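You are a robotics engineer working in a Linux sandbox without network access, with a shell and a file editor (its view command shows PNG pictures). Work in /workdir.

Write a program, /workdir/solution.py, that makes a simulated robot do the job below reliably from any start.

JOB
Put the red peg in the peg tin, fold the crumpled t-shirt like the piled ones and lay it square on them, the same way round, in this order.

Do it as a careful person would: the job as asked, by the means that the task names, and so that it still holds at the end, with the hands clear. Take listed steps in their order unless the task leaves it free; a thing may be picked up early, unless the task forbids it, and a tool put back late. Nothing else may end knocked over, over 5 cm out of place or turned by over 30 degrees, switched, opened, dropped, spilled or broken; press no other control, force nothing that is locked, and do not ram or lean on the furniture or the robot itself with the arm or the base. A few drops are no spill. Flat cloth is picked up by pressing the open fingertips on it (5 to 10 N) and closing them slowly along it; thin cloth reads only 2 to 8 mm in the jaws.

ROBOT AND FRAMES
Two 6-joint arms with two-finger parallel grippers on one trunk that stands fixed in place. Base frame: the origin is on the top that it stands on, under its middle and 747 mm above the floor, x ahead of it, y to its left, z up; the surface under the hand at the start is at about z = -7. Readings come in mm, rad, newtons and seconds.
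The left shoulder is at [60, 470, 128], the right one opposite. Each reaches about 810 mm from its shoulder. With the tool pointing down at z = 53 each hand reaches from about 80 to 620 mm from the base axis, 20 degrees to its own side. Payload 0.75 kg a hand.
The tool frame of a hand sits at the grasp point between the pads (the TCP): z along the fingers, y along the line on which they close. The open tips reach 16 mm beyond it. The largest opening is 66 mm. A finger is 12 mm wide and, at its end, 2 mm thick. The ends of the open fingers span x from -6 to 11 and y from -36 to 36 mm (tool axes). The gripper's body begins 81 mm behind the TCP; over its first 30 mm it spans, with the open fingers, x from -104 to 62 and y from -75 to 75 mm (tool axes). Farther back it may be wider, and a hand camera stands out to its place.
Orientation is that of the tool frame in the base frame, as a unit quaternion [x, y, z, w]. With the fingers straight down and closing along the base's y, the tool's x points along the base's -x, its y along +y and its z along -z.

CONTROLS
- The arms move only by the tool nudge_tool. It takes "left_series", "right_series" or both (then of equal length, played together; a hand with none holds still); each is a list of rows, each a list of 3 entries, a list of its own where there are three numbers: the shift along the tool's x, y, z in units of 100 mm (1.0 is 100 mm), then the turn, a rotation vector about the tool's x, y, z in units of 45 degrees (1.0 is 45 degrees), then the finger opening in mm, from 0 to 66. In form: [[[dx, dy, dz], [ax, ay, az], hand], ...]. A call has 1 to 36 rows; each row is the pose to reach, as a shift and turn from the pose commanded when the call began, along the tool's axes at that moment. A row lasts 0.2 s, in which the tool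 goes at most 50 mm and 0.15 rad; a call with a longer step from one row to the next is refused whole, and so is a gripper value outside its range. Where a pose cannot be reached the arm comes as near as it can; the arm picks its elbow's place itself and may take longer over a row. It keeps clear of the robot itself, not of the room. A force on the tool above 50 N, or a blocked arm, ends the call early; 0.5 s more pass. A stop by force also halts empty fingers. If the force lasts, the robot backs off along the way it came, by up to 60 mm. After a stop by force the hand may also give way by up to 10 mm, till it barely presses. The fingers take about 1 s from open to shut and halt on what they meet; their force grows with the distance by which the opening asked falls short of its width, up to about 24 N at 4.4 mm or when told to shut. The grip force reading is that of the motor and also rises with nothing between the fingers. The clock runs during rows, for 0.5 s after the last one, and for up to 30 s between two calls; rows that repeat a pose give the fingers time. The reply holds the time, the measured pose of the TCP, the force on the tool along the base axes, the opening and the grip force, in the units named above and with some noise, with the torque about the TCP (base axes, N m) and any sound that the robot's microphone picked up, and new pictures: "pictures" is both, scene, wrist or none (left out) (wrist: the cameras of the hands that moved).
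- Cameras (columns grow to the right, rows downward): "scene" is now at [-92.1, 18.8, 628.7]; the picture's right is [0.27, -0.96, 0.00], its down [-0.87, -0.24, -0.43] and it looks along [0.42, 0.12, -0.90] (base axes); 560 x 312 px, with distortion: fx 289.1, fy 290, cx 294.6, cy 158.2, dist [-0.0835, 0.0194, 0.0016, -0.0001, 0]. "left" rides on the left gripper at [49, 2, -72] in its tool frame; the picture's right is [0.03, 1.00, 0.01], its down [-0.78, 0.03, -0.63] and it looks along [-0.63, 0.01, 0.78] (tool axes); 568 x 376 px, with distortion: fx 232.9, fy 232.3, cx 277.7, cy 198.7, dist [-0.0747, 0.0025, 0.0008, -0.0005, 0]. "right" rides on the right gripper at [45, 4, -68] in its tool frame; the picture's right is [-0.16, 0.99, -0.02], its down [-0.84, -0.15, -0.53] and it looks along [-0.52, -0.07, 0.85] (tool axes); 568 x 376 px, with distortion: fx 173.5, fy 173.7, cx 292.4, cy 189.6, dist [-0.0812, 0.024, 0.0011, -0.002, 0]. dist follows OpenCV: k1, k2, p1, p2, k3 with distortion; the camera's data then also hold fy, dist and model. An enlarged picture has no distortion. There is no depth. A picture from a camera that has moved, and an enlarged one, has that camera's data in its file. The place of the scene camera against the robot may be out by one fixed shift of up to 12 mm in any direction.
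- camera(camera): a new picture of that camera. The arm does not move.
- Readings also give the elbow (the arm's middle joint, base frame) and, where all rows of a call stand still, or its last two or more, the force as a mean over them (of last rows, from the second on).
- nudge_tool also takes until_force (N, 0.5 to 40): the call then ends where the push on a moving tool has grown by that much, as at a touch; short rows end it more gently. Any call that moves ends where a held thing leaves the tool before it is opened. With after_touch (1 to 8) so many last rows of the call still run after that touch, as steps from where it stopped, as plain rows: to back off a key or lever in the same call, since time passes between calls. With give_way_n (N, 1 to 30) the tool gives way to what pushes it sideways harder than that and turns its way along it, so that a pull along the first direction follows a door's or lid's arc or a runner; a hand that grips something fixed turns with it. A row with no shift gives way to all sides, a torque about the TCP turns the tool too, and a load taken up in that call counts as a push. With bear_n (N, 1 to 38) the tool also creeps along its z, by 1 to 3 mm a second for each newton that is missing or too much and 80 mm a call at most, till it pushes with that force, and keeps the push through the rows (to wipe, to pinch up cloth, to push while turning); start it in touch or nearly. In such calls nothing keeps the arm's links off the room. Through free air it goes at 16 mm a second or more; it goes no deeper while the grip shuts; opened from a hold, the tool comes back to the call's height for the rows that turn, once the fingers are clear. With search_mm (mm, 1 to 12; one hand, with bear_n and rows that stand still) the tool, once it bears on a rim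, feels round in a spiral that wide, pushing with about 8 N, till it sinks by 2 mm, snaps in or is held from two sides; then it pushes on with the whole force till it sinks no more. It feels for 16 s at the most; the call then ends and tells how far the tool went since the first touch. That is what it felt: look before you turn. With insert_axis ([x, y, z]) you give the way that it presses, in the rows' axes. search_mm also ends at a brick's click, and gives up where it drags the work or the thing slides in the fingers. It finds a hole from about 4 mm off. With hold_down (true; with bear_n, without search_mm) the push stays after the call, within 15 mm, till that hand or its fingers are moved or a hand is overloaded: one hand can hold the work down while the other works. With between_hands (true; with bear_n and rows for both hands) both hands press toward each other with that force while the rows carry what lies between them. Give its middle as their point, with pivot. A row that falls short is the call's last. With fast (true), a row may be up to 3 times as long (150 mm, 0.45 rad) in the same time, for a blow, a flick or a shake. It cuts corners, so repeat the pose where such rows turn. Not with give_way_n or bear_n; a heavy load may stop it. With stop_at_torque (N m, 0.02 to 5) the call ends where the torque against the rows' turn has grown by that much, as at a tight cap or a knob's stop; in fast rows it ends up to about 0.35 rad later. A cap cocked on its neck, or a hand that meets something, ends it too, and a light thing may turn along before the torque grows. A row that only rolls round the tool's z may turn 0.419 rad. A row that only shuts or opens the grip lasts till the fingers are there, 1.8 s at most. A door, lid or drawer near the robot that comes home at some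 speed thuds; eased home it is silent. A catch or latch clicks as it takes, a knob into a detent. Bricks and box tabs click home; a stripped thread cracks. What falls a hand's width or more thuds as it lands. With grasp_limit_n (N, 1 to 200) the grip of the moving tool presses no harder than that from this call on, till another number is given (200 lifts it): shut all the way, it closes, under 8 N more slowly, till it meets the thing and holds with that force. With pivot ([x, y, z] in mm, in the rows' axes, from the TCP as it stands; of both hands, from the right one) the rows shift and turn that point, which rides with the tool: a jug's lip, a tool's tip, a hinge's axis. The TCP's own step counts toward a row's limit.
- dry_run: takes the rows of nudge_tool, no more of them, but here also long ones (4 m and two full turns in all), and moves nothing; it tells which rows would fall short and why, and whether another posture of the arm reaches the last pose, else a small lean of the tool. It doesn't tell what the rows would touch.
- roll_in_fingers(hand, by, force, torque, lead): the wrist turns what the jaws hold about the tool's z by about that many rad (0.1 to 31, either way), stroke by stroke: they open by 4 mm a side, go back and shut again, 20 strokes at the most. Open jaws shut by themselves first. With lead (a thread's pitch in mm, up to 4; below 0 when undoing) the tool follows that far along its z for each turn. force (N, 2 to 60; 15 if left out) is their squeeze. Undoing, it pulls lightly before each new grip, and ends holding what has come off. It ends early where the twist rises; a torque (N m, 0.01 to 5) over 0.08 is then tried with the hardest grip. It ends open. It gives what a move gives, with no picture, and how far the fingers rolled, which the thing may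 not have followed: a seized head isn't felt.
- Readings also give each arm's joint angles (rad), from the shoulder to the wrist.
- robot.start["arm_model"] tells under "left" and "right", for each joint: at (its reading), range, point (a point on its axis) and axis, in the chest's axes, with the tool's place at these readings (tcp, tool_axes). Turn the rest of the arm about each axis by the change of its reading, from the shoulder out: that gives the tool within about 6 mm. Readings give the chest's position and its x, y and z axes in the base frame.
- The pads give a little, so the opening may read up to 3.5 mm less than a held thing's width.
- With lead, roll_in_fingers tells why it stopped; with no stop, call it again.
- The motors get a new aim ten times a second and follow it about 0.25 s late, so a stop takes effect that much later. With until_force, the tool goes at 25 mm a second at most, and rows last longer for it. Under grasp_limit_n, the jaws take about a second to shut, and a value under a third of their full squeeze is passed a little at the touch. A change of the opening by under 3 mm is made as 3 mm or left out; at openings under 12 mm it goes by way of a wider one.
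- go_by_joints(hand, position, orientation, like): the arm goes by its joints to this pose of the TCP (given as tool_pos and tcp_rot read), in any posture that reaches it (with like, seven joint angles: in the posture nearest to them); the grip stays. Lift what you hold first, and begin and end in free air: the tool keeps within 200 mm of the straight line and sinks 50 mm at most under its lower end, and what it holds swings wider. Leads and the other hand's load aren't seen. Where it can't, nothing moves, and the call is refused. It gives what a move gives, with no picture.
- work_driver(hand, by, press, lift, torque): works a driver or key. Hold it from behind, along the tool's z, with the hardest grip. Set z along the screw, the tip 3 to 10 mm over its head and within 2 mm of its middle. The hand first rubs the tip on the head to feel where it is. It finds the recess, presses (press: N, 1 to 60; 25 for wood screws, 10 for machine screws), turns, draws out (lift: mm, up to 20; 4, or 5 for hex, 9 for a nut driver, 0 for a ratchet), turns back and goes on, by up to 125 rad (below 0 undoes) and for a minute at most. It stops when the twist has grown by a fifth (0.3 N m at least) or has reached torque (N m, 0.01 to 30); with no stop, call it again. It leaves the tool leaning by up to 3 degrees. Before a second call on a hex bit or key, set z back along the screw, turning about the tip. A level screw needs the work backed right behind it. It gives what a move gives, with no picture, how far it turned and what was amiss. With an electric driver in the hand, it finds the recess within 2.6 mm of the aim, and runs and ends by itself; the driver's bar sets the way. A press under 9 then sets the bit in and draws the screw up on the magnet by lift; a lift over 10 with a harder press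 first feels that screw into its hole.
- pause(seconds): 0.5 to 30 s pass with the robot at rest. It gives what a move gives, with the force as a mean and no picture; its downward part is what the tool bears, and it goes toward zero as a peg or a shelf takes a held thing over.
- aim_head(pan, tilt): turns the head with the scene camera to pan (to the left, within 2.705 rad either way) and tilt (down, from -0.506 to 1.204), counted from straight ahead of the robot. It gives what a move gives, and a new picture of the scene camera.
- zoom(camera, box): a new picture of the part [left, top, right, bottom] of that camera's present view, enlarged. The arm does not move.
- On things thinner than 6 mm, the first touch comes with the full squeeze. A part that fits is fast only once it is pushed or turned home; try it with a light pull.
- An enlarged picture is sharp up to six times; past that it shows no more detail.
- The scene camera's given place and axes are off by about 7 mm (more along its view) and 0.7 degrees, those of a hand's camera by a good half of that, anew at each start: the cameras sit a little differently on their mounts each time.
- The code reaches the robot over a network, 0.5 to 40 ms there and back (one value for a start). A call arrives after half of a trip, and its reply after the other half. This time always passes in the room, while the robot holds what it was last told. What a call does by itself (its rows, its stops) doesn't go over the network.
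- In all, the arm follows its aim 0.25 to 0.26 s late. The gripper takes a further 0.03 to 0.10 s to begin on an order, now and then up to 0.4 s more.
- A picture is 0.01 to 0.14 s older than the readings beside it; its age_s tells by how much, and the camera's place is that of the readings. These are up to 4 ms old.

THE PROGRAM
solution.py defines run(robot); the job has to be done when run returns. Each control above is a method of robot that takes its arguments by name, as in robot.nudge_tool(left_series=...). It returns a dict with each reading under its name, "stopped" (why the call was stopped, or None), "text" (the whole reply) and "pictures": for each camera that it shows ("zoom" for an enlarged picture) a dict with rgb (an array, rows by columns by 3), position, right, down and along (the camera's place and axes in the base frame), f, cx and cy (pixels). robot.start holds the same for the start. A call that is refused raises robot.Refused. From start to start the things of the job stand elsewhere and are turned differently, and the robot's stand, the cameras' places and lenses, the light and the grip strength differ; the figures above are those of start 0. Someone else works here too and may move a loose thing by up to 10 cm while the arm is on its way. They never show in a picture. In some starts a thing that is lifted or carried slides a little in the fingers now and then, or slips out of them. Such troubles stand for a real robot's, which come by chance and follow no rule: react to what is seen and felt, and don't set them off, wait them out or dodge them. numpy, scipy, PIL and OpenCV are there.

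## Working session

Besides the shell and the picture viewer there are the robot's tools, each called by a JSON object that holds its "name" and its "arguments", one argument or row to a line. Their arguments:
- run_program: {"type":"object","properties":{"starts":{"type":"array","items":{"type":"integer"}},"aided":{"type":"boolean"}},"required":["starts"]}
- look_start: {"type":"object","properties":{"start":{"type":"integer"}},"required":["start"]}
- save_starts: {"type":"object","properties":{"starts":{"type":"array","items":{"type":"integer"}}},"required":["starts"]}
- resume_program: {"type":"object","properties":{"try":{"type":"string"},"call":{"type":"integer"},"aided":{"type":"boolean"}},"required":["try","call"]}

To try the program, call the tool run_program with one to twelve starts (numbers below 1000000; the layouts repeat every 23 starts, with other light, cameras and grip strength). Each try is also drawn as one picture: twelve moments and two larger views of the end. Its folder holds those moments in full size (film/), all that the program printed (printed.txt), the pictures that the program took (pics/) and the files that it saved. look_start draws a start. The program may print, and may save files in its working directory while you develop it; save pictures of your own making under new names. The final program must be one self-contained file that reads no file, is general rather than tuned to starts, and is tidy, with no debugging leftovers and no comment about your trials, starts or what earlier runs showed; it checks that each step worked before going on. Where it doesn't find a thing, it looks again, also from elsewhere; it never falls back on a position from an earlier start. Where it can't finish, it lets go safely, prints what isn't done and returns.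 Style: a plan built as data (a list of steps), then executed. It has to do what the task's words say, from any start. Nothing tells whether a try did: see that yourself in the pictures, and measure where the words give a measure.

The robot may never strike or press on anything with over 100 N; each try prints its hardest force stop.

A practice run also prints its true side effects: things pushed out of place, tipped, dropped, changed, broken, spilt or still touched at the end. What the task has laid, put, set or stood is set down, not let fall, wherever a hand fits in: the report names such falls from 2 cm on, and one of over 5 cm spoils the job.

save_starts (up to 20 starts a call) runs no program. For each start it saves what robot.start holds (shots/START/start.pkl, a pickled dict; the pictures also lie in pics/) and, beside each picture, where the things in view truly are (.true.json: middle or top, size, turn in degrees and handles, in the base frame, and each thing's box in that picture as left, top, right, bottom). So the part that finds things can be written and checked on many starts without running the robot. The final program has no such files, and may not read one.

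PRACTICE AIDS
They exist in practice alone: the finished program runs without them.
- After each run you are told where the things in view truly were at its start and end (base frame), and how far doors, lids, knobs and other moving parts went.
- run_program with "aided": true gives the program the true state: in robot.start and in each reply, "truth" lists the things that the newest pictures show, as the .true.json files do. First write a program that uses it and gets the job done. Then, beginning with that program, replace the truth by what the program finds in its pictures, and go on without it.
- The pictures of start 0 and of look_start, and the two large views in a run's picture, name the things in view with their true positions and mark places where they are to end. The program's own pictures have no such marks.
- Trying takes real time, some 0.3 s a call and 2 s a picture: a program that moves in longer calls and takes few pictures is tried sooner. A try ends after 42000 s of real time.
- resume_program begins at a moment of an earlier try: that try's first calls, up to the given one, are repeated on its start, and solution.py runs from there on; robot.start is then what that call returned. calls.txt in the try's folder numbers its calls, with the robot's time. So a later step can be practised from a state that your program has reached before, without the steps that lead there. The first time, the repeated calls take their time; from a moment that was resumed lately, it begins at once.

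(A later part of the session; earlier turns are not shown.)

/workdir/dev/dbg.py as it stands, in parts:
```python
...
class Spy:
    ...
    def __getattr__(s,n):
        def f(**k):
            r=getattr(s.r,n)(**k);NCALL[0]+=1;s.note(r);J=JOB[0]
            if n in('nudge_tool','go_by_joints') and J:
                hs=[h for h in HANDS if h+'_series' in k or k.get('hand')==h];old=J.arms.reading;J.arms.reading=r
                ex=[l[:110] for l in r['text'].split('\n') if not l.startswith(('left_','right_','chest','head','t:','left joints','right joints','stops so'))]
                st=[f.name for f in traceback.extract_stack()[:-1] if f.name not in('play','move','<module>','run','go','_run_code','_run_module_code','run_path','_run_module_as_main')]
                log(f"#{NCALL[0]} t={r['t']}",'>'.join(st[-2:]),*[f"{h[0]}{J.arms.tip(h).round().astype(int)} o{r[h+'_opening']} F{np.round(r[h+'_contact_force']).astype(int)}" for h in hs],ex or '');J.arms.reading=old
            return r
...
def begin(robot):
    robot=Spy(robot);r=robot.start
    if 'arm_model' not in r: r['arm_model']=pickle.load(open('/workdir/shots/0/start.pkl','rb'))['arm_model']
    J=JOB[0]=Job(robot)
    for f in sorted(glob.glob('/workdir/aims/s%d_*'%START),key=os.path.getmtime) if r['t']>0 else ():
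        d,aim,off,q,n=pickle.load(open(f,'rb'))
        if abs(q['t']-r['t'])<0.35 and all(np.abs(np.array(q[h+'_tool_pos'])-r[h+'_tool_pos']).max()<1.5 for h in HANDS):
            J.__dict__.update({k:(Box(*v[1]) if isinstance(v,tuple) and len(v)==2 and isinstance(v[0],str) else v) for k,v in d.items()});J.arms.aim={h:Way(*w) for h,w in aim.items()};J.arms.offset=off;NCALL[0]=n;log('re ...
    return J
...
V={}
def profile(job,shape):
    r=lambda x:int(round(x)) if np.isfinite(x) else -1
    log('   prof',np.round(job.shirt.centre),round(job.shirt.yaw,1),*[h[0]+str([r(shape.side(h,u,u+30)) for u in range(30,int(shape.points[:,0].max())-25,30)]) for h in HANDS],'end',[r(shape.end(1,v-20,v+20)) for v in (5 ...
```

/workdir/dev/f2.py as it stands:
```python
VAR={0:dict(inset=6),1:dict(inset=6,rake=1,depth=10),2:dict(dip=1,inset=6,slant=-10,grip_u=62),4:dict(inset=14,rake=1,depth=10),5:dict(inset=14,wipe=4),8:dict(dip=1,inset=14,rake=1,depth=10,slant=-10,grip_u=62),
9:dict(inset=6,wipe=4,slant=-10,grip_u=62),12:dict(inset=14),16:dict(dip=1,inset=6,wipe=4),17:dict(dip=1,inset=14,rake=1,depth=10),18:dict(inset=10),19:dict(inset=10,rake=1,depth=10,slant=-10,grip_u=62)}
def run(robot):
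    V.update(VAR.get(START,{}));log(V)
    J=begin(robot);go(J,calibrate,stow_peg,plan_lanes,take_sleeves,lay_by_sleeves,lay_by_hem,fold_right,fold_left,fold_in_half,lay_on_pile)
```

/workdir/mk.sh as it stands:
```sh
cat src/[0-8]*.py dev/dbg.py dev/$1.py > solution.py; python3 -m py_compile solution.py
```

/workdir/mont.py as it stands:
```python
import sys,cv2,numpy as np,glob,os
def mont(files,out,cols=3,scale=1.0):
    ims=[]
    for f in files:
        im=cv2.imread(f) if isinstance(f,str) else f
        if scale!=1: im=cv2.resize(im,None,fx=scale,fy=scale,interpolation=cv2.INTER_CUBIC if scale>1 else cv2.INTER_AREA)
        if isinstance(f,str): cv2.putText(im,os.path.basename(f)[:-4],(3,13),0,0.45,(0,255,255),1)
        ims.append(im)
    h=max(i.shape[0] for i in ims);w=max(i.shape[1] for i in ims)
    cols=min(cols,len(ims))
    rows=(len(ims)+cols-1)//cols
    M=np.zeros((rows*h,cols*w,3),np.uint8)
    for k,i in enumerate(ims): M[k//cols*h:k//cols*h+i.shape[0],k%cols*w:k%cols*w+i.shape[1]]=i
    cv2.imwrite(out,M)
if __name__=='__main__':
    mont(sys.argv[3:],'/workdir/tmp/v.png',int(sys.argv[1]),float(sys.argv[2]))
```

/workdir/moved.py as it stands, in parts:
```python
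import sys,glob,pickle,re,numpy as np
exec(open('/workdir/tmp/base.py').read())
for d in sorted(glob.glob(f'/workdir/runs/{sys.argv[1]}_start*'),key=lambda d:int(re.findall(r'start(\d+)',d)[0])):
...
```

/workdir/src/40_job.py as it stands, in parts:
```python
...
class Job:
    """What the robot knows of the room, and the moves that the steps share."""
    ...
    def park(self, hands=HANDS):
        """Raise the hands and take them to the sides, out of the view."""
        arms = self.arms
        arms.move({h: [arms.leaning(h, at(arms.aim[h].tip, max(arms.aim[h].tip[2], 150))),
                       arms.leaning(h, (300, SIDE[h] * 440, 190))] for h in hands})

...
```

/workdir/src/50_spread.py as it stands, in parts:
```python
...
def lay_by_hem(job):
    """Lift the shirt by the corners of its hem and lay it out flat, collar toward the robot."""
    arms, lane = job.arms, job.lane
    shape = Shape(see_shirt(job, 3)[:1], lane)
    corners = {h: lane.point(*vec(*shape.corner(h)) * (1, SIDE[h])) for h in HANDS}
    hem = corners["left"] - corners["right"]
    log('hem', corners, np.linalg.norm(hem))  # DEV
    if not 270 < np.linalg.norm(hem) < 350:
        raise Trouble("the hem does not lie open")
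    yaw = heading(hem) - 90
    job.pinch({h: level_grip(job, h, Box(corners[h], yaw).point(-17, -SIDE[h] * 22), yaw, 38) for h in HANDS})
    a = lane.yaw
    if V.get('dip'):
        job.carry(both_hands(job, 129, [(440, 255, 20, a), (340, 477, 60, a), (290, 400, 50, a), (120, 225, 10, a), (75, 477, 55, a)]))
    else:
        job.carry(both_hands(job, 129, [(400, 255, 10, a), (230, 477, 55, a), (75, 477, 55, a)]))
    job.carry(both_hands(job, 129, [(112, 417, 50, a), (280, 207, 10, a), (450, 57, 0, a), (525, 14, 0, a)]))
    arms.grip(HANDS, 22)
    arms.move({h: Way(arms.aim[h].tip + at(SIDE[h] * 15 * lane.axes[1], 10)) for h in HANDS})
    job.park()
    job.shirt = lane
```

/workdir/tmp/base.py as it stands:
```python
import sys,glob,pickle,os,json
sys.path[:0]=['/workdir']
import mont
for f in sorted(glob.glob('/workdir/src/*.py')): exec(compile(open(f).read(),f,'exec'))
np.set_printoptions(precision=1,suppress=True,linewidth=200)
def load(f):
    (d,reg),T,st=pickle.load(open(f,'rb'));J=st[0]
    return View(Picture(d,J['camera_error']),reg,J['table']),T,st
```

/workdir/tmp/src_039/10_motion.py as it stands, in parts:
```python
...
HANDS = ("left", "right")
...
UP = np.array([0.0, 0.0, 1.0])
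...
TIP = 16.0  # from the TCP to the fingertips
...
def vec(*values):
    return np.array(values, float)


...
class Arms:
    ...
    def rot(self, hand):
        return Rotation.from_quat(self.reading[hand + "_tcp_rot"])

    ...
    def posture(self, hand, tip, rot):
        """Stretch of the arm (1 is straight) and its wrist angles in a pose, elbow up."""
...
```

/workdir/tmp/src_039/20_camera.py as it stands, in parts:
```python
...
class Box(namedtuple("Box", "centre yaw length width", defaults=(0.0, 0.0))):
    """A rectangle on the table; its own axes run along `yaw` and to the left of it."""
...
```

```bash
cd /workdir; cat > tmp/mock.py <<'E'
exec(open('/workdir/tmp/base.py').read())
import traceback
V={};log=print;top=lambda *a,**k:None
src=open('/workdir/dev/dbg.py').read();exec(src[src.index('def profile'):])
class Fake:
    class Refused(Exception): pass
    def __init__(s): s.start=pickle.load(open('/workdir/shots/0/start.pkl','rb'));s.r=dict(s.start,stopped=None,text='');s.J=None
    def pause(s,**k): return s.r
    def dry_run(s,**k): return dict(s.r,text='all rows can be reached')
    def nudge_tool(s,**k):
        r=dict(s.r);A=s.J.arms
        for h in HANDS:
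            if h+'_series' not in k: continue
            P,R=vec(*s.r[h+'_tool_pos']),Rotation.from_quat(s.r[h+'_tcp_rot']);Q=[];lp=P
            for d,a,o in k[h+'_series']:
                p=P+R.apply(vec(*d)*100);q=R*Rotation.from_rotvec(vec(*a)*np.pi/4);assert np.linalg.norm(p-lp)<50;lp=p
                Q.append(A.posture(h,p+TIP*q.apply(UP),q))
            Q=np.array(Q);r[h+'_tool_pos']=p;r[h+'_tcp_rot']=q.as_quat();r[h+'_opening']=max(o,8);r[h+'_contact_force']=[0,0,0]
            if Q[:,0].max()>0.975 or abs(Q[:,1]).max()>2.4 or Q[:,2].min()<0.3 or abs(Q[:,3]).max()>2.8:
                print('  !',[f'{f.name}:{f.lineno}' for f in traceback.extract_stack() if 'src/' in f.filename][:2],h,p.round(),'str %.3f roll %.2f bend %.2f spin %.2f'%(Q[:,0].max(),abs(Q[:,1]).max(),Q[:,2].min(),abs(Q[:,3]).max()))
        s.r=r;return r
def mock(d,steps):
    R=Fake();J=R.J=Job(R);f=sorted(glob.glob(d+'/k_*'))[0];v,T,st=load(f)
    J.__dict__.update({k:(Box(*x[1]) if isinstance(x,tuple) and len(x)==2 and isinstance(x[0],str) else x) for k,x in st[0].items()})
    J.park()
    for step,names in steps:
        fs=[sorted(glob.glob(f"{d}/k_*_{n.split(':')[0]}.pkl"))[int((n+':0').split(':')[1])] for n in names.split()]
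        J.view=lambda *a,**k:load(fs.pop(0) if len(fs)>1 else fs[0])[0]
        print('==',step.__name__)
        try: step(J)
        except Trouble as e: print('TROUBLE',e);J.park()
E
cat > tmp/m1.py <<'E'
exec(open('/workdir/tmp/mock.py').read())
for s,v in ((17,dict(dip=1,rake=1)),(13,dict(slant=-10))):
    V.clear();V.update(v)
    mock(f'/workdir/runs/039_start{s}',[(plan_lanes,'take_sleeves'),(take_sleeves,'take_sleeves take_sleeves:1'),(lay_by_sleeves,'lay_by_hem'),(lay_by_hem,'lay_by_hem'),(fold_right,'fold_right fold_right:1'),(fold_left,'fold_left'),(fold_in_half,'fold_in_half fold_in_half:1'),(lay_on_pile,'lay_on_pile')])
E
python3 tmp/m1.py 2>&1 | cut -c1-230
```

```text
== plan_lanes
lanes Box(centre=array([ 90., 125.]), yaw=0, length=0.0, width=0.0) Box(centre=array([90., 75.]), yaw=0, length=0.0, width=0.0)
== take_sleeves
tips [Tip(point=array([370.4, 103. ]), outward=array([0.9, 0.4]), angle=np.float64(78.80052796570902)), Tip(point=array([348.5,  54.5]), outward=array([-1. , -0.2]), angle=np.float64(97.97327448158524)), Tip(point=array([330.5, 13
== lay_by_sleeves
== lay_by_hem
hem {'left': array([462., 314.]), 'right': array([492. ,   6.5])} 308.95994886068974
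== fold_right
   prof [104.  88.] 4.2 l[141, 182, 190, 187, 194, 157, 156, 154, 153, 153, 153, 152, 150] r[150, 196, 213, 209, 205, 159, 158, 157, 156, 154, 152, 136, 126] end [439, 435, 427]
spots {'right': (np.float64(402.1088538064989), np.float64(114.82938637203263)), 'left': (115.0, np.float64(168.71512241968827))} {'left': np.float64(4.229799474917172), 'right': np.float64(4.229799474917172)}
   prof [111.  67.] 0.4 l[159, 193, 205, 193, 174, 84, -37, -1, 158, 158, 156, 154, 152] r[128, 166, 199, 198, 168, 57, 50, -1, -95, 42, 110, 141, 127] end [429, 425, 419]
   prof [111.  67.] 0.4 l[159, 193, 203, 190, 172, 74, -37, -1, 157, 157, 154, 153, 150] r[130, 166, 201, 196, 168, 57, 49, -1, -93, 60, 118, 139, 124] end [426, 422, 416]
== fold_left
   prof [106.  85.] -2.1 l[150, 183, 194, 194, 204, 159, 158, 157, 157, 157, 156, 155, 154] r[97, 102, 102, 97, 93, 92, 89, 87, 87, 88, 93, 87, 86] end [439, 431, 426]
spots {'left': (np.float64(416.52094360659714), np.float64(142.0540456528822)), 'right': (115.0, np.float64(169.35531629730912))} {'left': np.float64(-2.127888983166571), 'right': np.float64(76.95189996136267)}
   prof [106.  85.] -2.1 l[150, 182, 193, 193, 202, 158, 157, 156, 155, 155, 154, 154, 153] r[97, 102, 102, 96, 93, 92, 89, 87, 87, 89, 93, 87, 86] end [434, 428, 423]
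== fold_in_half
   prof [100.  81.] -1.1 l[95, 95, 103, 108, 106, 96, 98, 97, 95, 94, 92, 90, 86] r[100, 106, 105, 100, 95, 94, 89, 87, 85, 88, 93, 88, 87] end [432, 429, 419]
half {'left': array([418.7,  68.6]), 'right': array([401.5, -69.6])} 216.04788944194206
landing Box(centre=array([139.5,  81.5]), yaw=np.float64(-1.1184694778064364), length=0.0, width=0.0)
== lay_on_pile
   prof [140.  79.] -4.7 l[101, 101, 106, 110, 110, 110, 89] r[99, 109, 111, 113, 110, 100, 79] end [227, 233, 243]
grip [63.  -2.4] 67.94849397101505 232.95814686402372
== plan_lanes
lanes Box(centre=array([90., 45.]), yaw=0, length=0.0, width=0.0) Box(centre=array([90., 45.]), yaw=0, length=0.0, width=0.0)
== take_sleeves
tips [Tip(point=array([388.3,  21.2]), outward=array([-0.6, -0.8]), angle=np.float64(97.8591859236281)), Tip(point=array([314. , 136.5]), outward=array([-1. ,  0.1]), angle=np.float64(112.23977789806588)), Tip(point=array([333.4, 
== lay_by_sleeves
== lay_by_hem
hem {'left': array([478.5, 201.5]), 'right': array([ 484.5, -107.5])} 309.0582469373694
== fold_right
   prof [114. -11.] 6.4 l[146, 188, 205, 209, 180, 158, 156, 155, 153, 153, 151, 148, 144] r[152, 187, 208, 194, 177, 158, 155, 153, 151, 148, 147, 143, 135] end [434, 434, 437]
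spots {'right': (np.float64(414.22120952725936), np.float64(123.05898570322518)), 'left': (115.0, np.float64(195.75958248814743))} {'left': np.float64(-73.99627317600672), 'right': np.float64(6.359842749888358)}
   prof [114. -11.] 6.4 l[148, 188, 204, 209, 179, 157, 76, -1, 150, 152, 151, 147, 143, 134] r[132, 170, 198, 207, 113, 43, 5, -1, -130, 23, 122, 136, 130, 124] end [430, 427, 436]
== fold_left
   prof [116.  -3.] 4.4 l[152, 190, 204, 204, 178, 158, 157, 156, 157, 156, 156, 153, 149] r[97, 96, 90, 83, 79, 82, 85, 87, 89, 89, 90, 92, 83] end [428, 427, 422]
spots {'left': (np.float64(417.44551165656605), np.float64(136.39012436128365)), 'right': (115.0, np.float64(193.87398331405427))} {'left': np.float64(4.42556717984732), 'right': np.float64(76.94159773658913)}
   prof [116.  -3.] 4.4 l[154, 190, 203, 193, 177, 158, 156, 156, 156, 155, 155, 152, 148] r[96, 95, 89, 83, 79, 82, 84, 87, 88, 89, 89, 92, 82] end [424, 424, 419]
== fold_in_half
   prof [113.  -3.] 5.2 l[88, 88, 81, 78, 80, 82, 84, 86, 88, 89, 91, 86, 86] r[99, 98, 93, 87, 83, 86, 89, 90, 91, 90, 88, 89, 78] end [424, 419, 421]
half {'left': array([414.2,  67.7]), 'right': array([406. , -68.3])} 216.03422678612924
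landing Box(centre=array([151.5, -11.5]), yaw=np.float64(5.209660640936195), length=0.0, width=0.0)
== lay_on_pile
   prof [152. -12.] 8.0 l[94, 96, 99, 100, 101, 93, 90] r[107, 106, 103, 98, 95, 96, 95] end [230, 230, 238]
  ! ['lay_on_pile:148', 'scoop:122'] left [178.  90.  50.] str 0.618 roll 1.07 bend 0.45 spin 3.13
  ! ['lay_on_pile:148', 'scoop:122'] right [ 210. -112.   50.] str 0.626 roll 1.07 bend 0.53 spin 3.13
  ! ['lay_on_pile:148', 'scoop:122'] left [178.  90.  40.] str 0.499 roll 1.14 bend 0.43 spin 3.05
  ! ['lay_on_pile:148', 'scoop:122'] right [ 210. -112.   40.] str 0.497 roll 1.12 bend 0.51 spin 2.96
  ! ['lay_on_pile:148', 'scoop:125'] left [178.  90.  40.] str 0.499 roll 1.14 bend 0.43 spin 3.05
  ! ['lay_on_pile:148', 'scoop:126'] left [183.  54.  40.] str 0.554 roll 1.14 bend 0.43 spin 3.14
  ! ['lay_on_pile:148', 'scoop:125'] right [ 210. -112.   40.] str 0.497 roll 1.12 bend 0.51 spin 2.96
  ! ['lay_on_pile:148', 'scoop:126'] right [205. -76.  40.] str 0.540 roll 1.12 bend 0.48 spin 3.08
  ! ['lay_on_pile:148', 'scoop:131'] left [183.  54.  40.] str 0.554 roll 1.06 bend 0.43 spin 3.11
  ! ['lay_on_pile:148', 'scoop:131'] right [205. -76.  40.] str 0.540 roll 1.08 bend 0.48 spin 3.08
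grip [40.9 -5.3] 56.46158983856051 231.78220750472303
  ! ['lay_on_pile:155', 'carry:95'] left [242.  69. 291.] str 0.730 roll 0.92 bend 0.43 spin 2.85
  ! ['lay_on_pile:155', 'carry:95'] right [261. -64. 291.] str 0.774 roll 0.94 bend 0.52 spin 2.99
```

```bash
cd /workdir; sed -i 's/point(-17, -SIDE\[h\] \* 22), yaw, 38)/point(-17, -SIDE[h] * 18), yaw, 34)/; s/both_hands(job, 129,/both_hands(job, 124,/; s/at(SIDE\[h\] \* 15 \* lane.axes\[1\], 10)/at(SIDE[h] * 28 * lane.axes[1], 4)/' src/50_spread.py; sed -i 's/slant=-10,grip_u=62/slant=60,lean=42/g' dev/f2.py; sh mk.sh f2
```

```text
(no output)
```

{"name": "run_program", "arguments": {
  "starts": [0,1,2,4,5,8,9,12,16,17,18,19],
  "aided": true
}}

```text
start 0: the program ran to its end; ended at 228 s after 140 calls; force stops 1, the hardest at 64 N; side effects: none; picture: runs/040_start0/film.png
truly, at the start (base frame, mm): red peg middle [97.0, -36.0, 1.0], turned 22.0 degrees; peg tin top [259.0, -184.0, -3.0], turned -94.0 degrees; green t-shirt middle [123.0, 217.0, 18.0], its own corners (two of the hem, then the upper outer ends) [[137.0, 205.0, -6.0], [124.0, 270.0, -6.0], [116.0, 312.0, -2.0], [160.0, 126.0, -6.0]], the middle of its top edge [161.0, 325.0, -6.0], 24% lying open; blue peg middle [279.0, -161.0, 5.0], turned -94.0 degrees; peg tin middle [259.0, -184.0, 10.0], turned -94.0 degrees; washing basket middle [462.0, 547.0, 30.0], turned 11.0 degrees; folded green t-shirt middle [36.0, -235.0, 24.0], turned -93.0 degrees; folded green t-shirt middle [47.0, -231.0, 3.0], turned -95.0 degrees
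truly, at the end (base frame, mm): red peg middle [262.0, -204.0, 5.0], turned 84.0 degrees; peg tin top [264.0, -182.0, -3.0], turned -94.0 degrees; green t-shirt middle [5.0, -261.0, 52.0], its own corners (two of the hem, then the upper outer ends) [[83.0, -205.0, 47.0], [64.0, -284.0, 54.0], [-9.0, -318.0, 56.0], [-29.0, -206.0, 61.0]], the middle of its top edge [106.0, -254.0, 45.0], 25% lying open; washing basket middle [462.0, 547.0, 30.0], turned 11.0 degrees; peg tin middle [264.0, -182.0, 10.0], turned -94.0 degrees; blue peg middle [284.0, -162.0, 5.0], turned -93.0 degrees; folded green t-shirt middle [36.0, -235.0, 24.0], turned -93.0 degrees; folded green t-shirt middle [47.0, -231.0, 3.0], turned -95.0 degrees

start 1: the program crashed; ended at 202 s after 120 calls; force stops 0; side effects: none; picture: runs/040_start1/film.png
truly, at the start (base frame, mm): red peg middle [273.0, 63.0, 6.0], turned -23.0 degrees; peg tin top [337.0, -160.0, 1.0], turned -117.0 degrees; green t-shirt middle [82.0, 176.0, 23.0], its own corners (two of the hem, then the upper outer ends) [[96.0, 164.0, -1.0], [84.0, 230.0, -1.0], [77.0, 271.0, 3.0], [118.0, 84.0, -1.0]], the middle of its top edge [122.0, 284.0, -1.0], 24% lying open; blue peg middle [366.0, -145.0, 9.0], turned -117.0 degrees; peg tin middle [337.0, -160.0, 14.0], turned -117.0 degrees; folded green t-shirt middle [8.0, -235.0, 29.0], turned -95.0 degrees; folded green t-shirt middle [18.0, -234.0, 8.0], turned -98.0 degrees; washing basket middle [464.0, 498.0, 31.0], turned 42.0 degrees
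truly, at the end (base frame, mm): red peg middle [321.0, -168.0, 9.0], turned -123.0 degrees; peg tin top [334.0, -159.0, 1.0], turned -118.0 degrees; green t-shirt middle [266.0, 58.0, 11.0], its own corners (two of the hem, then the upper outer ends) [[201.0, 94.0, 23.0], [225.0, -24.0, 8.0], [239.0, 5.0, 7.0], [246.0, 99.0, 6.0]], the middle of its top edge [132.0, 50.0, -1.0], 30% lying open; washing basket middle [464.0, 498.0, 31.0], turned 42.0 degrees; peg tin middle [334.0, -159.0, 14.0], turned -118.0 degrees; blue peg middle [364.0, -145.0, 9.0], turned -118.0 degrees; folded green t-shirt middle [8.0, -235.0, 29.0], turned -95.0 degrees; folded green t-shirt middle [18.0, -234.0, 8.0], turned -98.0 degrees
TROUBLE fold_in_half a move was cut short
Traceback (most recent call last):
  File "solution.py", line 1001, in run
    J=begin(robot);go(J,calibrate,stow_peg,plan_lanes,take_sleeves,lay_by_sleeves,lay_by_hem,fold_right,fold_left,fold_in_half,lay_on_pile)
                   ~~^^^^^^^^^^^^^^^^^^^^^^^^^^^^^^^^^^^^^^^^^^^^^^^^^^^^^^^^^^^^^^^^^^^^^^^^^^^^^^^^^^^^^^^^^^^^^^^^^^^^^^^^^^^^^^^^^^^^^^
  File "solution.py", line 986, in go
    try: s(J);break
         ~^^^
  File "solution.py", line 841, in fold_in_half
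    shape = align(job, see_shirt(job, 7, region=STRIP_REGION))
  File "solution.py", line 784, in align
    profile(job, Shape(outlines, job.shirt))  # DEV
    ~~~~~~~^^^^^^^^^^^^^^^^^^^^^^^^^^^^^^^^^
  File "solution.py", line 996, in profile
    log('   prof',np.round(job.shirt.centre),round(job.shirt.yaw,1),*[h[0]+str([r(shape.side(h,u,u+30)) for u in range(30,int(shape.points[:,0].max())-25,30)]) for h in HANDS],'end',[r(shape.end(1,v-20,v+20)) for v in (55,0,-55)])
                                                                                                                          ~~~^^^^^^^^^^^^^^^^^^^^^^^^^
ValueError: cannot convert float NaN to integer

start 2: the program ran to its end; ended at 224 s after 140 calls; force stops 1, the hardest at 65 N; side effects: none; picture: runs/040_start2/film.png
truly, at the start (base frame, mm): red peg middle [186.0, 58.0, 6.0], turned -177.0 degrees; peg tin top [360.0, -199.0, 2.0], turned -96.0 degrees; green t-shirt middle [171.0, 227.0, 24.0], its own corners (two of the hem, then the upper outer ends) [[190.0, 226.0, -1.0], [140.0, 270.0, -1.0], [108.0, 298.0, 3.0], [256.0, 177.0, -1.0]], the middle of its top edge [136.0, 336.0, -1.0], 24% lying open; blue peg middle [380.0, -175.0, 10.0], turned -96.0 degrees; peg tin middle [360.0, -199.0, 14.0], turned -96.0 degrees; washing basket middle [375.0, 636.0, 34.0], turned 4.0 degrees; folded green t-shirt middle [103.0, -227.0, 29.0], turned -89.0 degrees; folded green t-shirt middle [113.0, -227.0, 8.0], turned -92.0 degrees
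truly, at the end (base frame, mm): red peg middle [354.0, -214.0, 10.0], turned -100.0 degrees; peg tin top [360.0, -200.0, 2.0], turned -98.0 degrees; green t-shirt middle [71.0, -216.0, 58.0], its own corners (two of the hem, then the upper outer ends) [[139.0, -144.0, 47.0], [158.0, -237.0, 52.0], [115.0, -267.0, 53.0], [73.0, -160.0, 68.0]], the middle of its top edge [148.0, -209.0, 44.0], 23% lying open; washing basket middle [375.0, 636.0, 34.0], turned 4.0 degrees; peg tin middle [360.0, -200.0, 14.0], turned -98.0 degrees; blue peg middle [384.0, -176.0, 10.0], turned -96.0 degrees; folded green t-shirt middle [113.0, -206.0, 29.0], turned -86.0 degrees; folded green t-shirt middle [120.0, -209.0, 8.0], turned -94.0 degrees

start 4: the program ran to its end; ended at 233 s after 142 calls; force stops 1, the hardest at 65 N; side effects: none; picture: runs/040_start4/film.png
truly, at the start (base frame, mm): red peg middle [286.0, 109.0, 3.0], turned 86.0 degrees; peg tin top [311.0, -159.0, -1.0], turned -94.0 degrees; green t-shirt middle [151.0, 206.0, 20.0], its own corners (two of the hem, then the upper outer ends) [[170.0, 207.0, -4.0], [116.0, 246.0, -4.0], [82.0, 271.0, 0.0], [240.0, 164.0, -4.0]], the middle of its top edge [105.0, 311.0, -4.0], 24% lying open; blue peg middle [332.0, -136.0, 8.0], turned -94.0 degrees; peg tin middle [311.0, -159.0, 13.0], turned -94.0 degrees; washing basket middle [414.0, 529.0, 30.0], turned 35.0 degrees; folded green t-shirt middle [35.0, -241.0, 26.0], turned -91.0 degrees; folded green t-shirt middle [45.0, -239.0, 5.0], turned -93.0 degrees
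truly, at the end (base frame, mm): red peg middle [308.0, -176.0, 8.0], turned 89.0 degrees; peg tin top [311.0, -159.0, -1.0], turned -94.0 degrees; green t-shirt middle [-15.0, -259.0, 44.0], its own corners (two of the hem, then the upper outer ends) [[111.0, -206.0, 50.0], [93.0, -257.0, 51.0], [45.0, -295.0, 52.0], [-125.0, -278.0, -80.0]], the middle of its top edge [26.0, -345.0, 48.0], 31% lying open; washing basket middle [414.0, 529.0, 30.0], turned 35.0 degrees; peg tin middle [311.0, -159.0, 13.0], turned -94.0 degrees; blue peg middle [334.0, -136.0, 8.0], turned -92.0 degrees; folded green t-shirt middle [35.0, -242.0, 26.0], turned -90.0 degrees; folded green t-shirt middle [45.0, -239.0, 5.0], turned -93.0 degrees

start 5: the program ran to its end; ended at 121 s after 77 calls; force stops 0; side effects: ft shirt is still touched; picture: runs/040_start5/film.png
truly, at the start (base frame, mm): red peg middle [129.0, -20.0, 0.0], turned 166.0 degrees; peg tin top [283.0, -207.0, -4.0], turned -105.0 degrees; green t-shirt middle [121.0, 207.0, 18.0], its own corners (two of the hem, then the upper outer ends) [[136.0, 195.0, -7.0], [122.0, 260.0, -7.0], [113.0, 301.0, -3.0], [160.0, 116.0, -7.0]], the middle of its top edge [157.0, 316.0, -6.0], 24% lying open; blue peg middle [307.0, -189.0, 4.0], turned -105.0 degrees; peg tin middle [283.0, -207.0, 9.0], turned -105.0 degrees; folded green t-shirt middle [39.0, -248.0, 23.0], turned -84.0 degrees; folded green t-shirt middle [50.0, -242.0, 2.0], turned -86.0 degrees; washing basket middle [364.0, 581.0, 27.0], turned -55.0 degrees
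truly, at the end (base frame, mm): red peg middle [278.0, -229.0, 4.0], turned -106.0 degrees; peg tin top [294.0, -208.0, -4.0], turned -103.0 degrees; green t-shirt middle [47.0, 52.0, 235.0], its own corners (two of the hem, then the upper outer ends) [[56.0, 156.0, 462.0], [60.0, -79.0, 461.0], [64.0, -117.0, 107.0], [96.0, 206.0, 115.0]], the middle of its top edge [38.0, 59.0, 46.0], 19% lying open
TROUBLE lay_by_hem the left hand has no hold

start 8: the program ran to its end; ended at 264 s after 155 calls; force stops 3, the hardest at 69 N; side effects: none; picture: runs/040_start8/film.png
truly, at the start (base frame, mm): red peg middle [147.0, -29.0, 1.0], turned -46.0 degrees; peg tin top [306.0, -216.0, -3.0], turned -92.0 degrees; green t-shirt middle [196.0, 206.0, 19.0], its own corners (two of the hem, then the upper outer ends) [[213.0, 198.0, -5.0], [183.0, 258.0, -5.0], [164.0, 295.0, -1.0], [257.0, 128.0, -6.0]], the middle of its top edge [203.0, 321.0, -5.0], 24% lying open; blue peg middle [326.0, -192.0, 5.0], turned -92.0 degrees; peg tin middle [306.0, -216.0, 10.0], turned -92.0 degrees; folded green t-shirt middle [67.0, -242.0, 25.0], turned -87.0 degrees; folded green t-shirt middle [80.0, -236.0, 3.0], turned -90.0 degrees
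truly, at the end (base frame, mm): red peg middle [304.0, -233.0, 5.0], turned 91.0 degrees; peg tin top [306.0, -216.0, -3.0], turned -92.0 degrees; green t-shirt middle [88.0, -228.0, 53.0], its own corners (two of the hem, then the upper outer ends) [[31.0, -157.0, 66.0], [113.0, -296.0, 85.0], [116.0, -167.0, 46.0], [173.0, -263.0, 56.0]], the middle of its top edge [173.0, -157.0, 2.0], 24% lying open; peg tin middle [306.0, -216.0, 10.0], turned -92.0 degrees; washing basket middle [438.0, 610.0, 31.0], turned 1.0 degrees; blue peg middle [327.0, -189.0, 5.0], turned -92.0 degrees; folded green t-shirt middle [67.0, -242.0, 25.0], turned -87.0 degrees; folded green t-shirt middle [80.0, -236.0, 3.0], turned -90.0 degrees
TROUBLE lay_on_pile the right hand has no hold

start 9: the program ran to its end; ended at 228 s after 132 calls; force stops 0; side effects: ft shirt is still touched; picture: runs/040_start9/film.png
truly, at the start (base frame, mm): red peg middle [252.0, 42.0, 6.0], turned -20.0 degrees; peg tin top [318.0, -135.0, 3.0], turned -61.0 degrees; green t-shirt middle [198.0, 171.0, 24.0], its own corners (two of the hem, then the upper outer ends) [[216.0, 168.0, 0.0], [170.0, 217.0, 0.0], [141.0, 247.0, 4.0], [279.0, 114.0, -1.0]], the middle of its top edge [171.0, 283.0, 0.0], 24% lying open; blue peg middle [322.0, -102.0, 10.0], turned -61.0 degrees; peg tin middle [318.0, -135.0, 16.0], turned -61.0 degrees; washing basket middle [497.0, 622.0, 32.0], turned 2.0 degrees; folded green t-shirt middle [57.0, -188.0, 30.0], turned -90.0 degrees; folded green t-shirt middle [67.0, -184.0, 9.0], turned -92.0 degrees
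truly, at the end (base frame, mm): red peg middle [327.0, -156.0, 10.0], turned 122.0 degrees; peg tin top [323.0, -132.0, 3.0], turned -60.0 degrees; green t-shirt middle [273.0, 87.0, 14.0], its own corners (two of the hem, then the upper outer ends) [[216.0, 151.0, 44.0], [243.0, 48.0, 49.0], [242.0, 23.0, 25.0], [268.0, 132.0, 11.0]], the middle of its top edge [136.0, 94.0, 0.0], 32% lying open; blue peg middle [329.0, -97.0, 10.0], turned -57.0 degrees; peg tin middle [323.0, -132.0, 16.0], turned -60.0 degrees; folded green t-shirt middle [67.0, -184.0, 9.0], turned -92.0 degrees; folded green t-shirt middle [57.0, -188.0, 30.0], turned -90.0 degrees
TROUBLE fold_in_half the left hand has no hold
TROUBLE fold_in_half the left hand has no hold
TROUBLE fold_in_half the left hand has no hold

start 12: the program ran to its end; ended at 216 s after 131 calls; force stops 1, the hardest at 69 N; side effects: ft shirt is still touched; picture: runs/040_start12/film.png
truly, at the start (base frame, mm): red peg middle [110.0, 3.0, 6.0], turned 65.0 degrees; peg tin top [325.0, -128.0, 3.0], turned -77.0 degrees; green t-shirt middle [135.0, 174.0, 24.0], its own corners (two of the hem, then the upper outer ends) [[151.0, 166.0, 0.0], [125.0, 227.0, 0.0], [108.0, 265.0, 4.0], [191.0, 93.0, 0.0]], the middle of its top edge [149.0, 288.0, 0.0], 24% lying open; blue peg middle [339.0, -97.0, 10.0], turned -77.0 degrees; peg tin middle [325.0, -128.0, 15.0], turned -77.0 degrees; folded green t-shirt middle [32.0, -235.0, 30.0], turned -97.0 degrees; folded green t-shirt middle [42.0, -234.0, 9.0], turned -100.0 degrees; washing basket middle [495.0, 568.0, 34.0], turned 11.0 degrees
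truly, at the end (base frame, mm): red peg middle [322.0, -143.0, 10.0], turned 104.0 degrees; peg tin top [325.0, -128.0, 3.0], turned -77.0 degrees; green t-shirt middle [212.0, -248.0, 143.0], its own corners (two of the hem, then the upper outer ends) [[247.0, -126.0, 14.0], [281.0, -206.0, 16.0], [247.0, -301.0, 176.0], [201.0, -162.0, 190.0]], the middle of its top edge [162.0, -258.0, 311.0], 17% lying open; peg tin middle [325.0, -128.0, 15.0], turned -77.0 degrees; folded green t-shirt middle [32.0, -235.0, 30.0], turned -97.0 degrees; blue peg middle [339.0, -97.0, 10.0], turned -75.0 degrees; folded green t-shirt middle [42.0, -234.0, 9.0], turned -100.0 degrees
TROUBLE lay_on_pile a move was cut short

start 16: the program ran to its end; ended at 222 s after 133 calls; force stops 1, the hardest at 57 N; side effects: ft shirt is still touched; picture: runs/040_start16/film.png
truly, at the start (base frame, mm): red peg middle [382.0, 118.0, 7.0], turned -147.0 degrees; peg tin top [323.0, -153.0, 3.0], turned -83.0 degrees; green t-shirt middle [172.0, 190.0, 24.0], its own corners (two of the hem, then the upper outer ends) [[190.0, 184.0, 0.0], [153.0, 240.0, 0.0], [129.0, 275.0, 4.0], [242.0, 120.0, 0.0]], the middle of its top edge [165.0, 305.0, 0.0], 24% lying open; blue peg middle [338.0, -128.0, 11.0], turned -83.0 degrees; peg tin middle [323.0, -153.0, 16.0], turned -83.0 degrees; folded green t-shirt middle [29.0, -180.0, 30.0], turned -97.0 degrees; folded green t-shirt middle [39.0, -180.0, 9.0], turned -100.0 degrees; washing basket middle [478.0, 528.0, 34.0], turned 3.0 degrees
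truly, at the end (base frame, mm): red peg middle [322.0, -178.0, 11.0], turned -86.0 degrees; peg tin top [321.0, -154.0, 3.0], turned -87.0 degrees; green t-shirt middle [0.0, -164.0, 138.0], its own corners (two of the hem, then the upper outer ends) [[152.0, -65.0, 8.0], [176.0, -231.0, 21.0], [-16.0, -248.0, 185.0], [-4.0, -111.0, 167.0]], the middle of its top edge [-108.0, -152.0, 275.0], 35% lying open; folded green t-shirt middle [28.0, -181.0, 30.0], turned -97.0 degrees; folded green t-shirt middle [38.0, -180.0, 9.0], turned -100.0 degrees
TROUBLE lay_on_pile a move was cut short

start 17: the program ran to its end; ended at 234 s after 142 calls; force stops 1, the hardest at 58 N; side effects: none; picture: runs/040_start17/film.png
truly, at the start (base frame, mm): red peg middle [302.0, 114.0, 5.0], turned -155.0 degrees; peg tin top [338.0, -138.0, 1.0], turned -73.0 degrees; green t-shirt middle [176.0, 220.0, 23.0], its own corners (two of the hem, then the upper outer ends) [[191.0, 209.0, -2.0], [174.0, 273.0, -1.0], [162.0, 314.0, 3.0], [220.0, 132.0, -2.0]], the middle of its top edge [206.0, 331.0, -1.0], 24% lying open; blue peg middle [348.0, -107.0, 10.0], turned -73.0 degrees; peg tin middle [338.0, -138.0, 16.0], turned -73.0 degrees; washing basket middle [491.0, 604.0, 33.0], turned -3.0 degrees; folded green t-shirt middle [56.0, -254.0, 28.0], turned -91.0 degrees; folded green t-shirt middle [66.0, -251.0, 7.0], turned -93.0 degrees
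truly, at the end (base frame, mm): red peg middle [341.0, -160.0, 10.0], turned 107.0 degrees; peg tin top [335.0, -137.0, 1.0], turned -71.0 degrees; green t-shirt middle [37.0, -252.0, 57.0], its own corners (two of the hem, then the upper outer ends) [[44.0, -177.0, 40.0], [101.0, -280.0, 45.0], [68.0, -266.0, 52.0], [63.0, -123.0, 18.0]], the middle of its top edge [129.0, -248.0, 42.0], 28% lying open; washing basket middle [491.0, 604.0, 33.0], turned -3.0 degrees; folded green t-shirt middle [71.0, -229.0, 28.0], turned -90.0 degrees; folded green t-shirt middle [67.0, -250.0, 7.0], turned -93.0 degrees; peg tin middle [335.0, -137.0, 16.0], turned -71.0 degrees; blue peg middle [347.0, -97.0, 10.0], turned -72.0 degrees

start 18: the program crashed; ended at 142 s after 89 calls; force stops 0; side effects: ft shirt is still touched; picture: runs/040_start18/film.png
truly, at the start (base frame, mm): red peg middle [118.0, 27.0, -1.0], turned 6.0 degrees; peg tin top [384.0, -84.0, -5.0], turned -76.0 degrees; green t-shirt middle [117.0, 213.0, 16.0], its own corners (two of the hem, then the upper outer ends) [[133.0, 203.0, -8.0], [111.0, 266.0, -8.0], [97.0, 306.0, -4.0], [167.0, 128.0, -9.0]], the middle of its top edge [140.0, 326.0, -8.0], 24% lying open; blue peg middle [396.0, -55.0, 3.0], turned -76.0 degrees; peg tin middle [384.0, -84.0, 9.0], turned -76.0 degrees; folded green t-shirt middle [61.0, -244.0, 22.0], turned -88.0 degrees; washing basket middle [455.0, 585.0, 26.0], turned -23.0 degrees; folded green t-shirt middle [71.0, -240.0, 1.0], turned -91.0 degrees
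truly, at the end (base frame, mm): red peg middle [388.0, -104.0, 3.0], turned 100.0 degrees; peg tin top [384.0, -84.0, -5.0], turned -76.0 degrees; green t-shirt middle [298.0, 128.0, 7.0], its own corners (two of the hem, then the upper outer ends) [[477.0, 316.0, -8.0], [526.0, 55.0, 34.0], [249.0, -71.0, 47.0], [147.0, 335.0, 8.0]], the middle of its top edge [113.0, 81.0, -5.0], 89% lying open; peg tin middle [384.0, -84.0, 9.0], turned -76.0 degrees; blue peg middle [399.0, -53.0, 3.0], turned -76.0 degrees; folded green t-shirt middle [71.0, -240.0, 1.0], turned -91.0 degrees; folded green t-shirt middle [61.0, -244.0, 22.0], turned -88.0 degrees
Traceback (most recent call last):
  File "solution.py", line 1001, in run
    J=begin(robot);go(J,calibrate,stow_peg,plan_lanes,take_sleeves,lay_by_sleeves,lay_by_hem,fold_right,fold_left,fold_in_half,lay_on_pile)
                   ~~^^^^^^^^^^^^^^^^^^^^^^^^^^^^^^^^^^^^^^^^^^^^^^^^^^^^^^^^^^^^^^^^^^^^^^^^^^^^^^^^^^^^^^^^^^^^^^^^^^^^^^^^^^^^^^^^^^^^^^
  File "solution.py", line 986, in go
    try: s(J);break
         ~^^^
  File "solution.py", line 831, in fold_right
    fold_side(job, "right")
    ~~~~~~~~~^^^^^^^^^^^^^^
  File "solution.py", line 814, in fold_side
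    align(job, see_shirt(job, 4), lambda left, right: left - half, 390)
    ~~~~~^^^^^^^^^^^^^^^^^^^^^^^^^^^^^^^^^^^^^^^^^^^^^^^^^^^^^^^^^^^^^^
  File "solution.py", line 784, in align
    profile(job, Shape(outlines, job.shirt))  # DEV
    ~~~~~~~^^^^^^^^^^^^^^^^^^^^^^^^^^^^^^^^^
  File "solution.py", line 996, in profile
    log('   prof',np.round(job.shirt.centre),round(job.shirt.yaw,1),*[h[0]+str([r(shape.side(h,u,u+30)) for u in range(30,int(shape.points[:,0].max())-25,30)]) for h in HANDS],'end',[r(shape.end(1,v-20,v+20)) for v in (55,0,-55)])
                                                                                                                          ~~~^^^^^^^^^^^^^^^^^^^^^^^^^
ValueError: cannot convert float NaN to integer

start 19: the program ran to its end; ended at 267 s after 166 calls; force stops 7, the hardest at 67 N; side effects: ft shirt is still touched; picture: runs/040_start19/film.png
truly, at the start (base frame, mm): red peg middle [251.0, -32.0, 2.0], turned 99.0 degrees; peg tin top [304.0, -222.0, -2.0], turned -101.0 degrees; green t-shirt middle [50.0, 159.0, 19.0], its own corners (two of the hem, then the upper outer ends) [[69.0, 156.0, -5.0], [24.0, 206.0, -5.0], [-5.0, 236.0, -1.0], [130.0, 101.0, -6.0]], the middle of its top edge [26.0, 272.0, -5.0], 24% lying open; blue peg middle [328.0, -200.0, 6.0], turned -101.0 degrees; peg tin middle [304.0, -222.0, 12.0], turned -101.0 degrees; folded green t-shirt middle [0.0, -231.0, 25.0], turned -86.0 degrees; folded green t-shirt middle [10.0, -226.0, 4.0], turned -89.0 degrees
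truly, at the end (base frame, mm): red peg middle [297.0, -232.0, 6.0], turned 82.0 degrees; peg tin top [304.0, -222.0, -2.0], turned -101.0 degrees; green t-shirt middle [246.0, 10.0, 7.0], its own corners (two of the hem, then the upper outer ends) [[183.0, 85.0, 1.0], [180.0, -30.0, 15.0], [187.0, -29.0, 12.0], [218.0, 23.0, 8.0]], the middle of its top edge [113.0, 29.0, -5.0], 28% lying open; blue peg middle [331.0, -200.0, 6.0], turned -96.0 degrees; peg tin middle [304.0, -222.0, 12.0], turned -101.0 degrees; folded green t-shirt middle [10.0, -227.0, 4.0], turned -88.0 degrees; folded green t-shirt middle [0.0, -232.0, 25.0], turned -86.0 degrees; washing basket middle [348.0, 521.0, 29.0], turned -3.0 degrees
TROUBLE lay_by_hem the left hand has no hold
TROUBLE lay_on_pile the left hand has no hold
TROUBLE lay_on_pile the left hand has no hold
TROUBLE lay_on_pile the left hand has no hold
```

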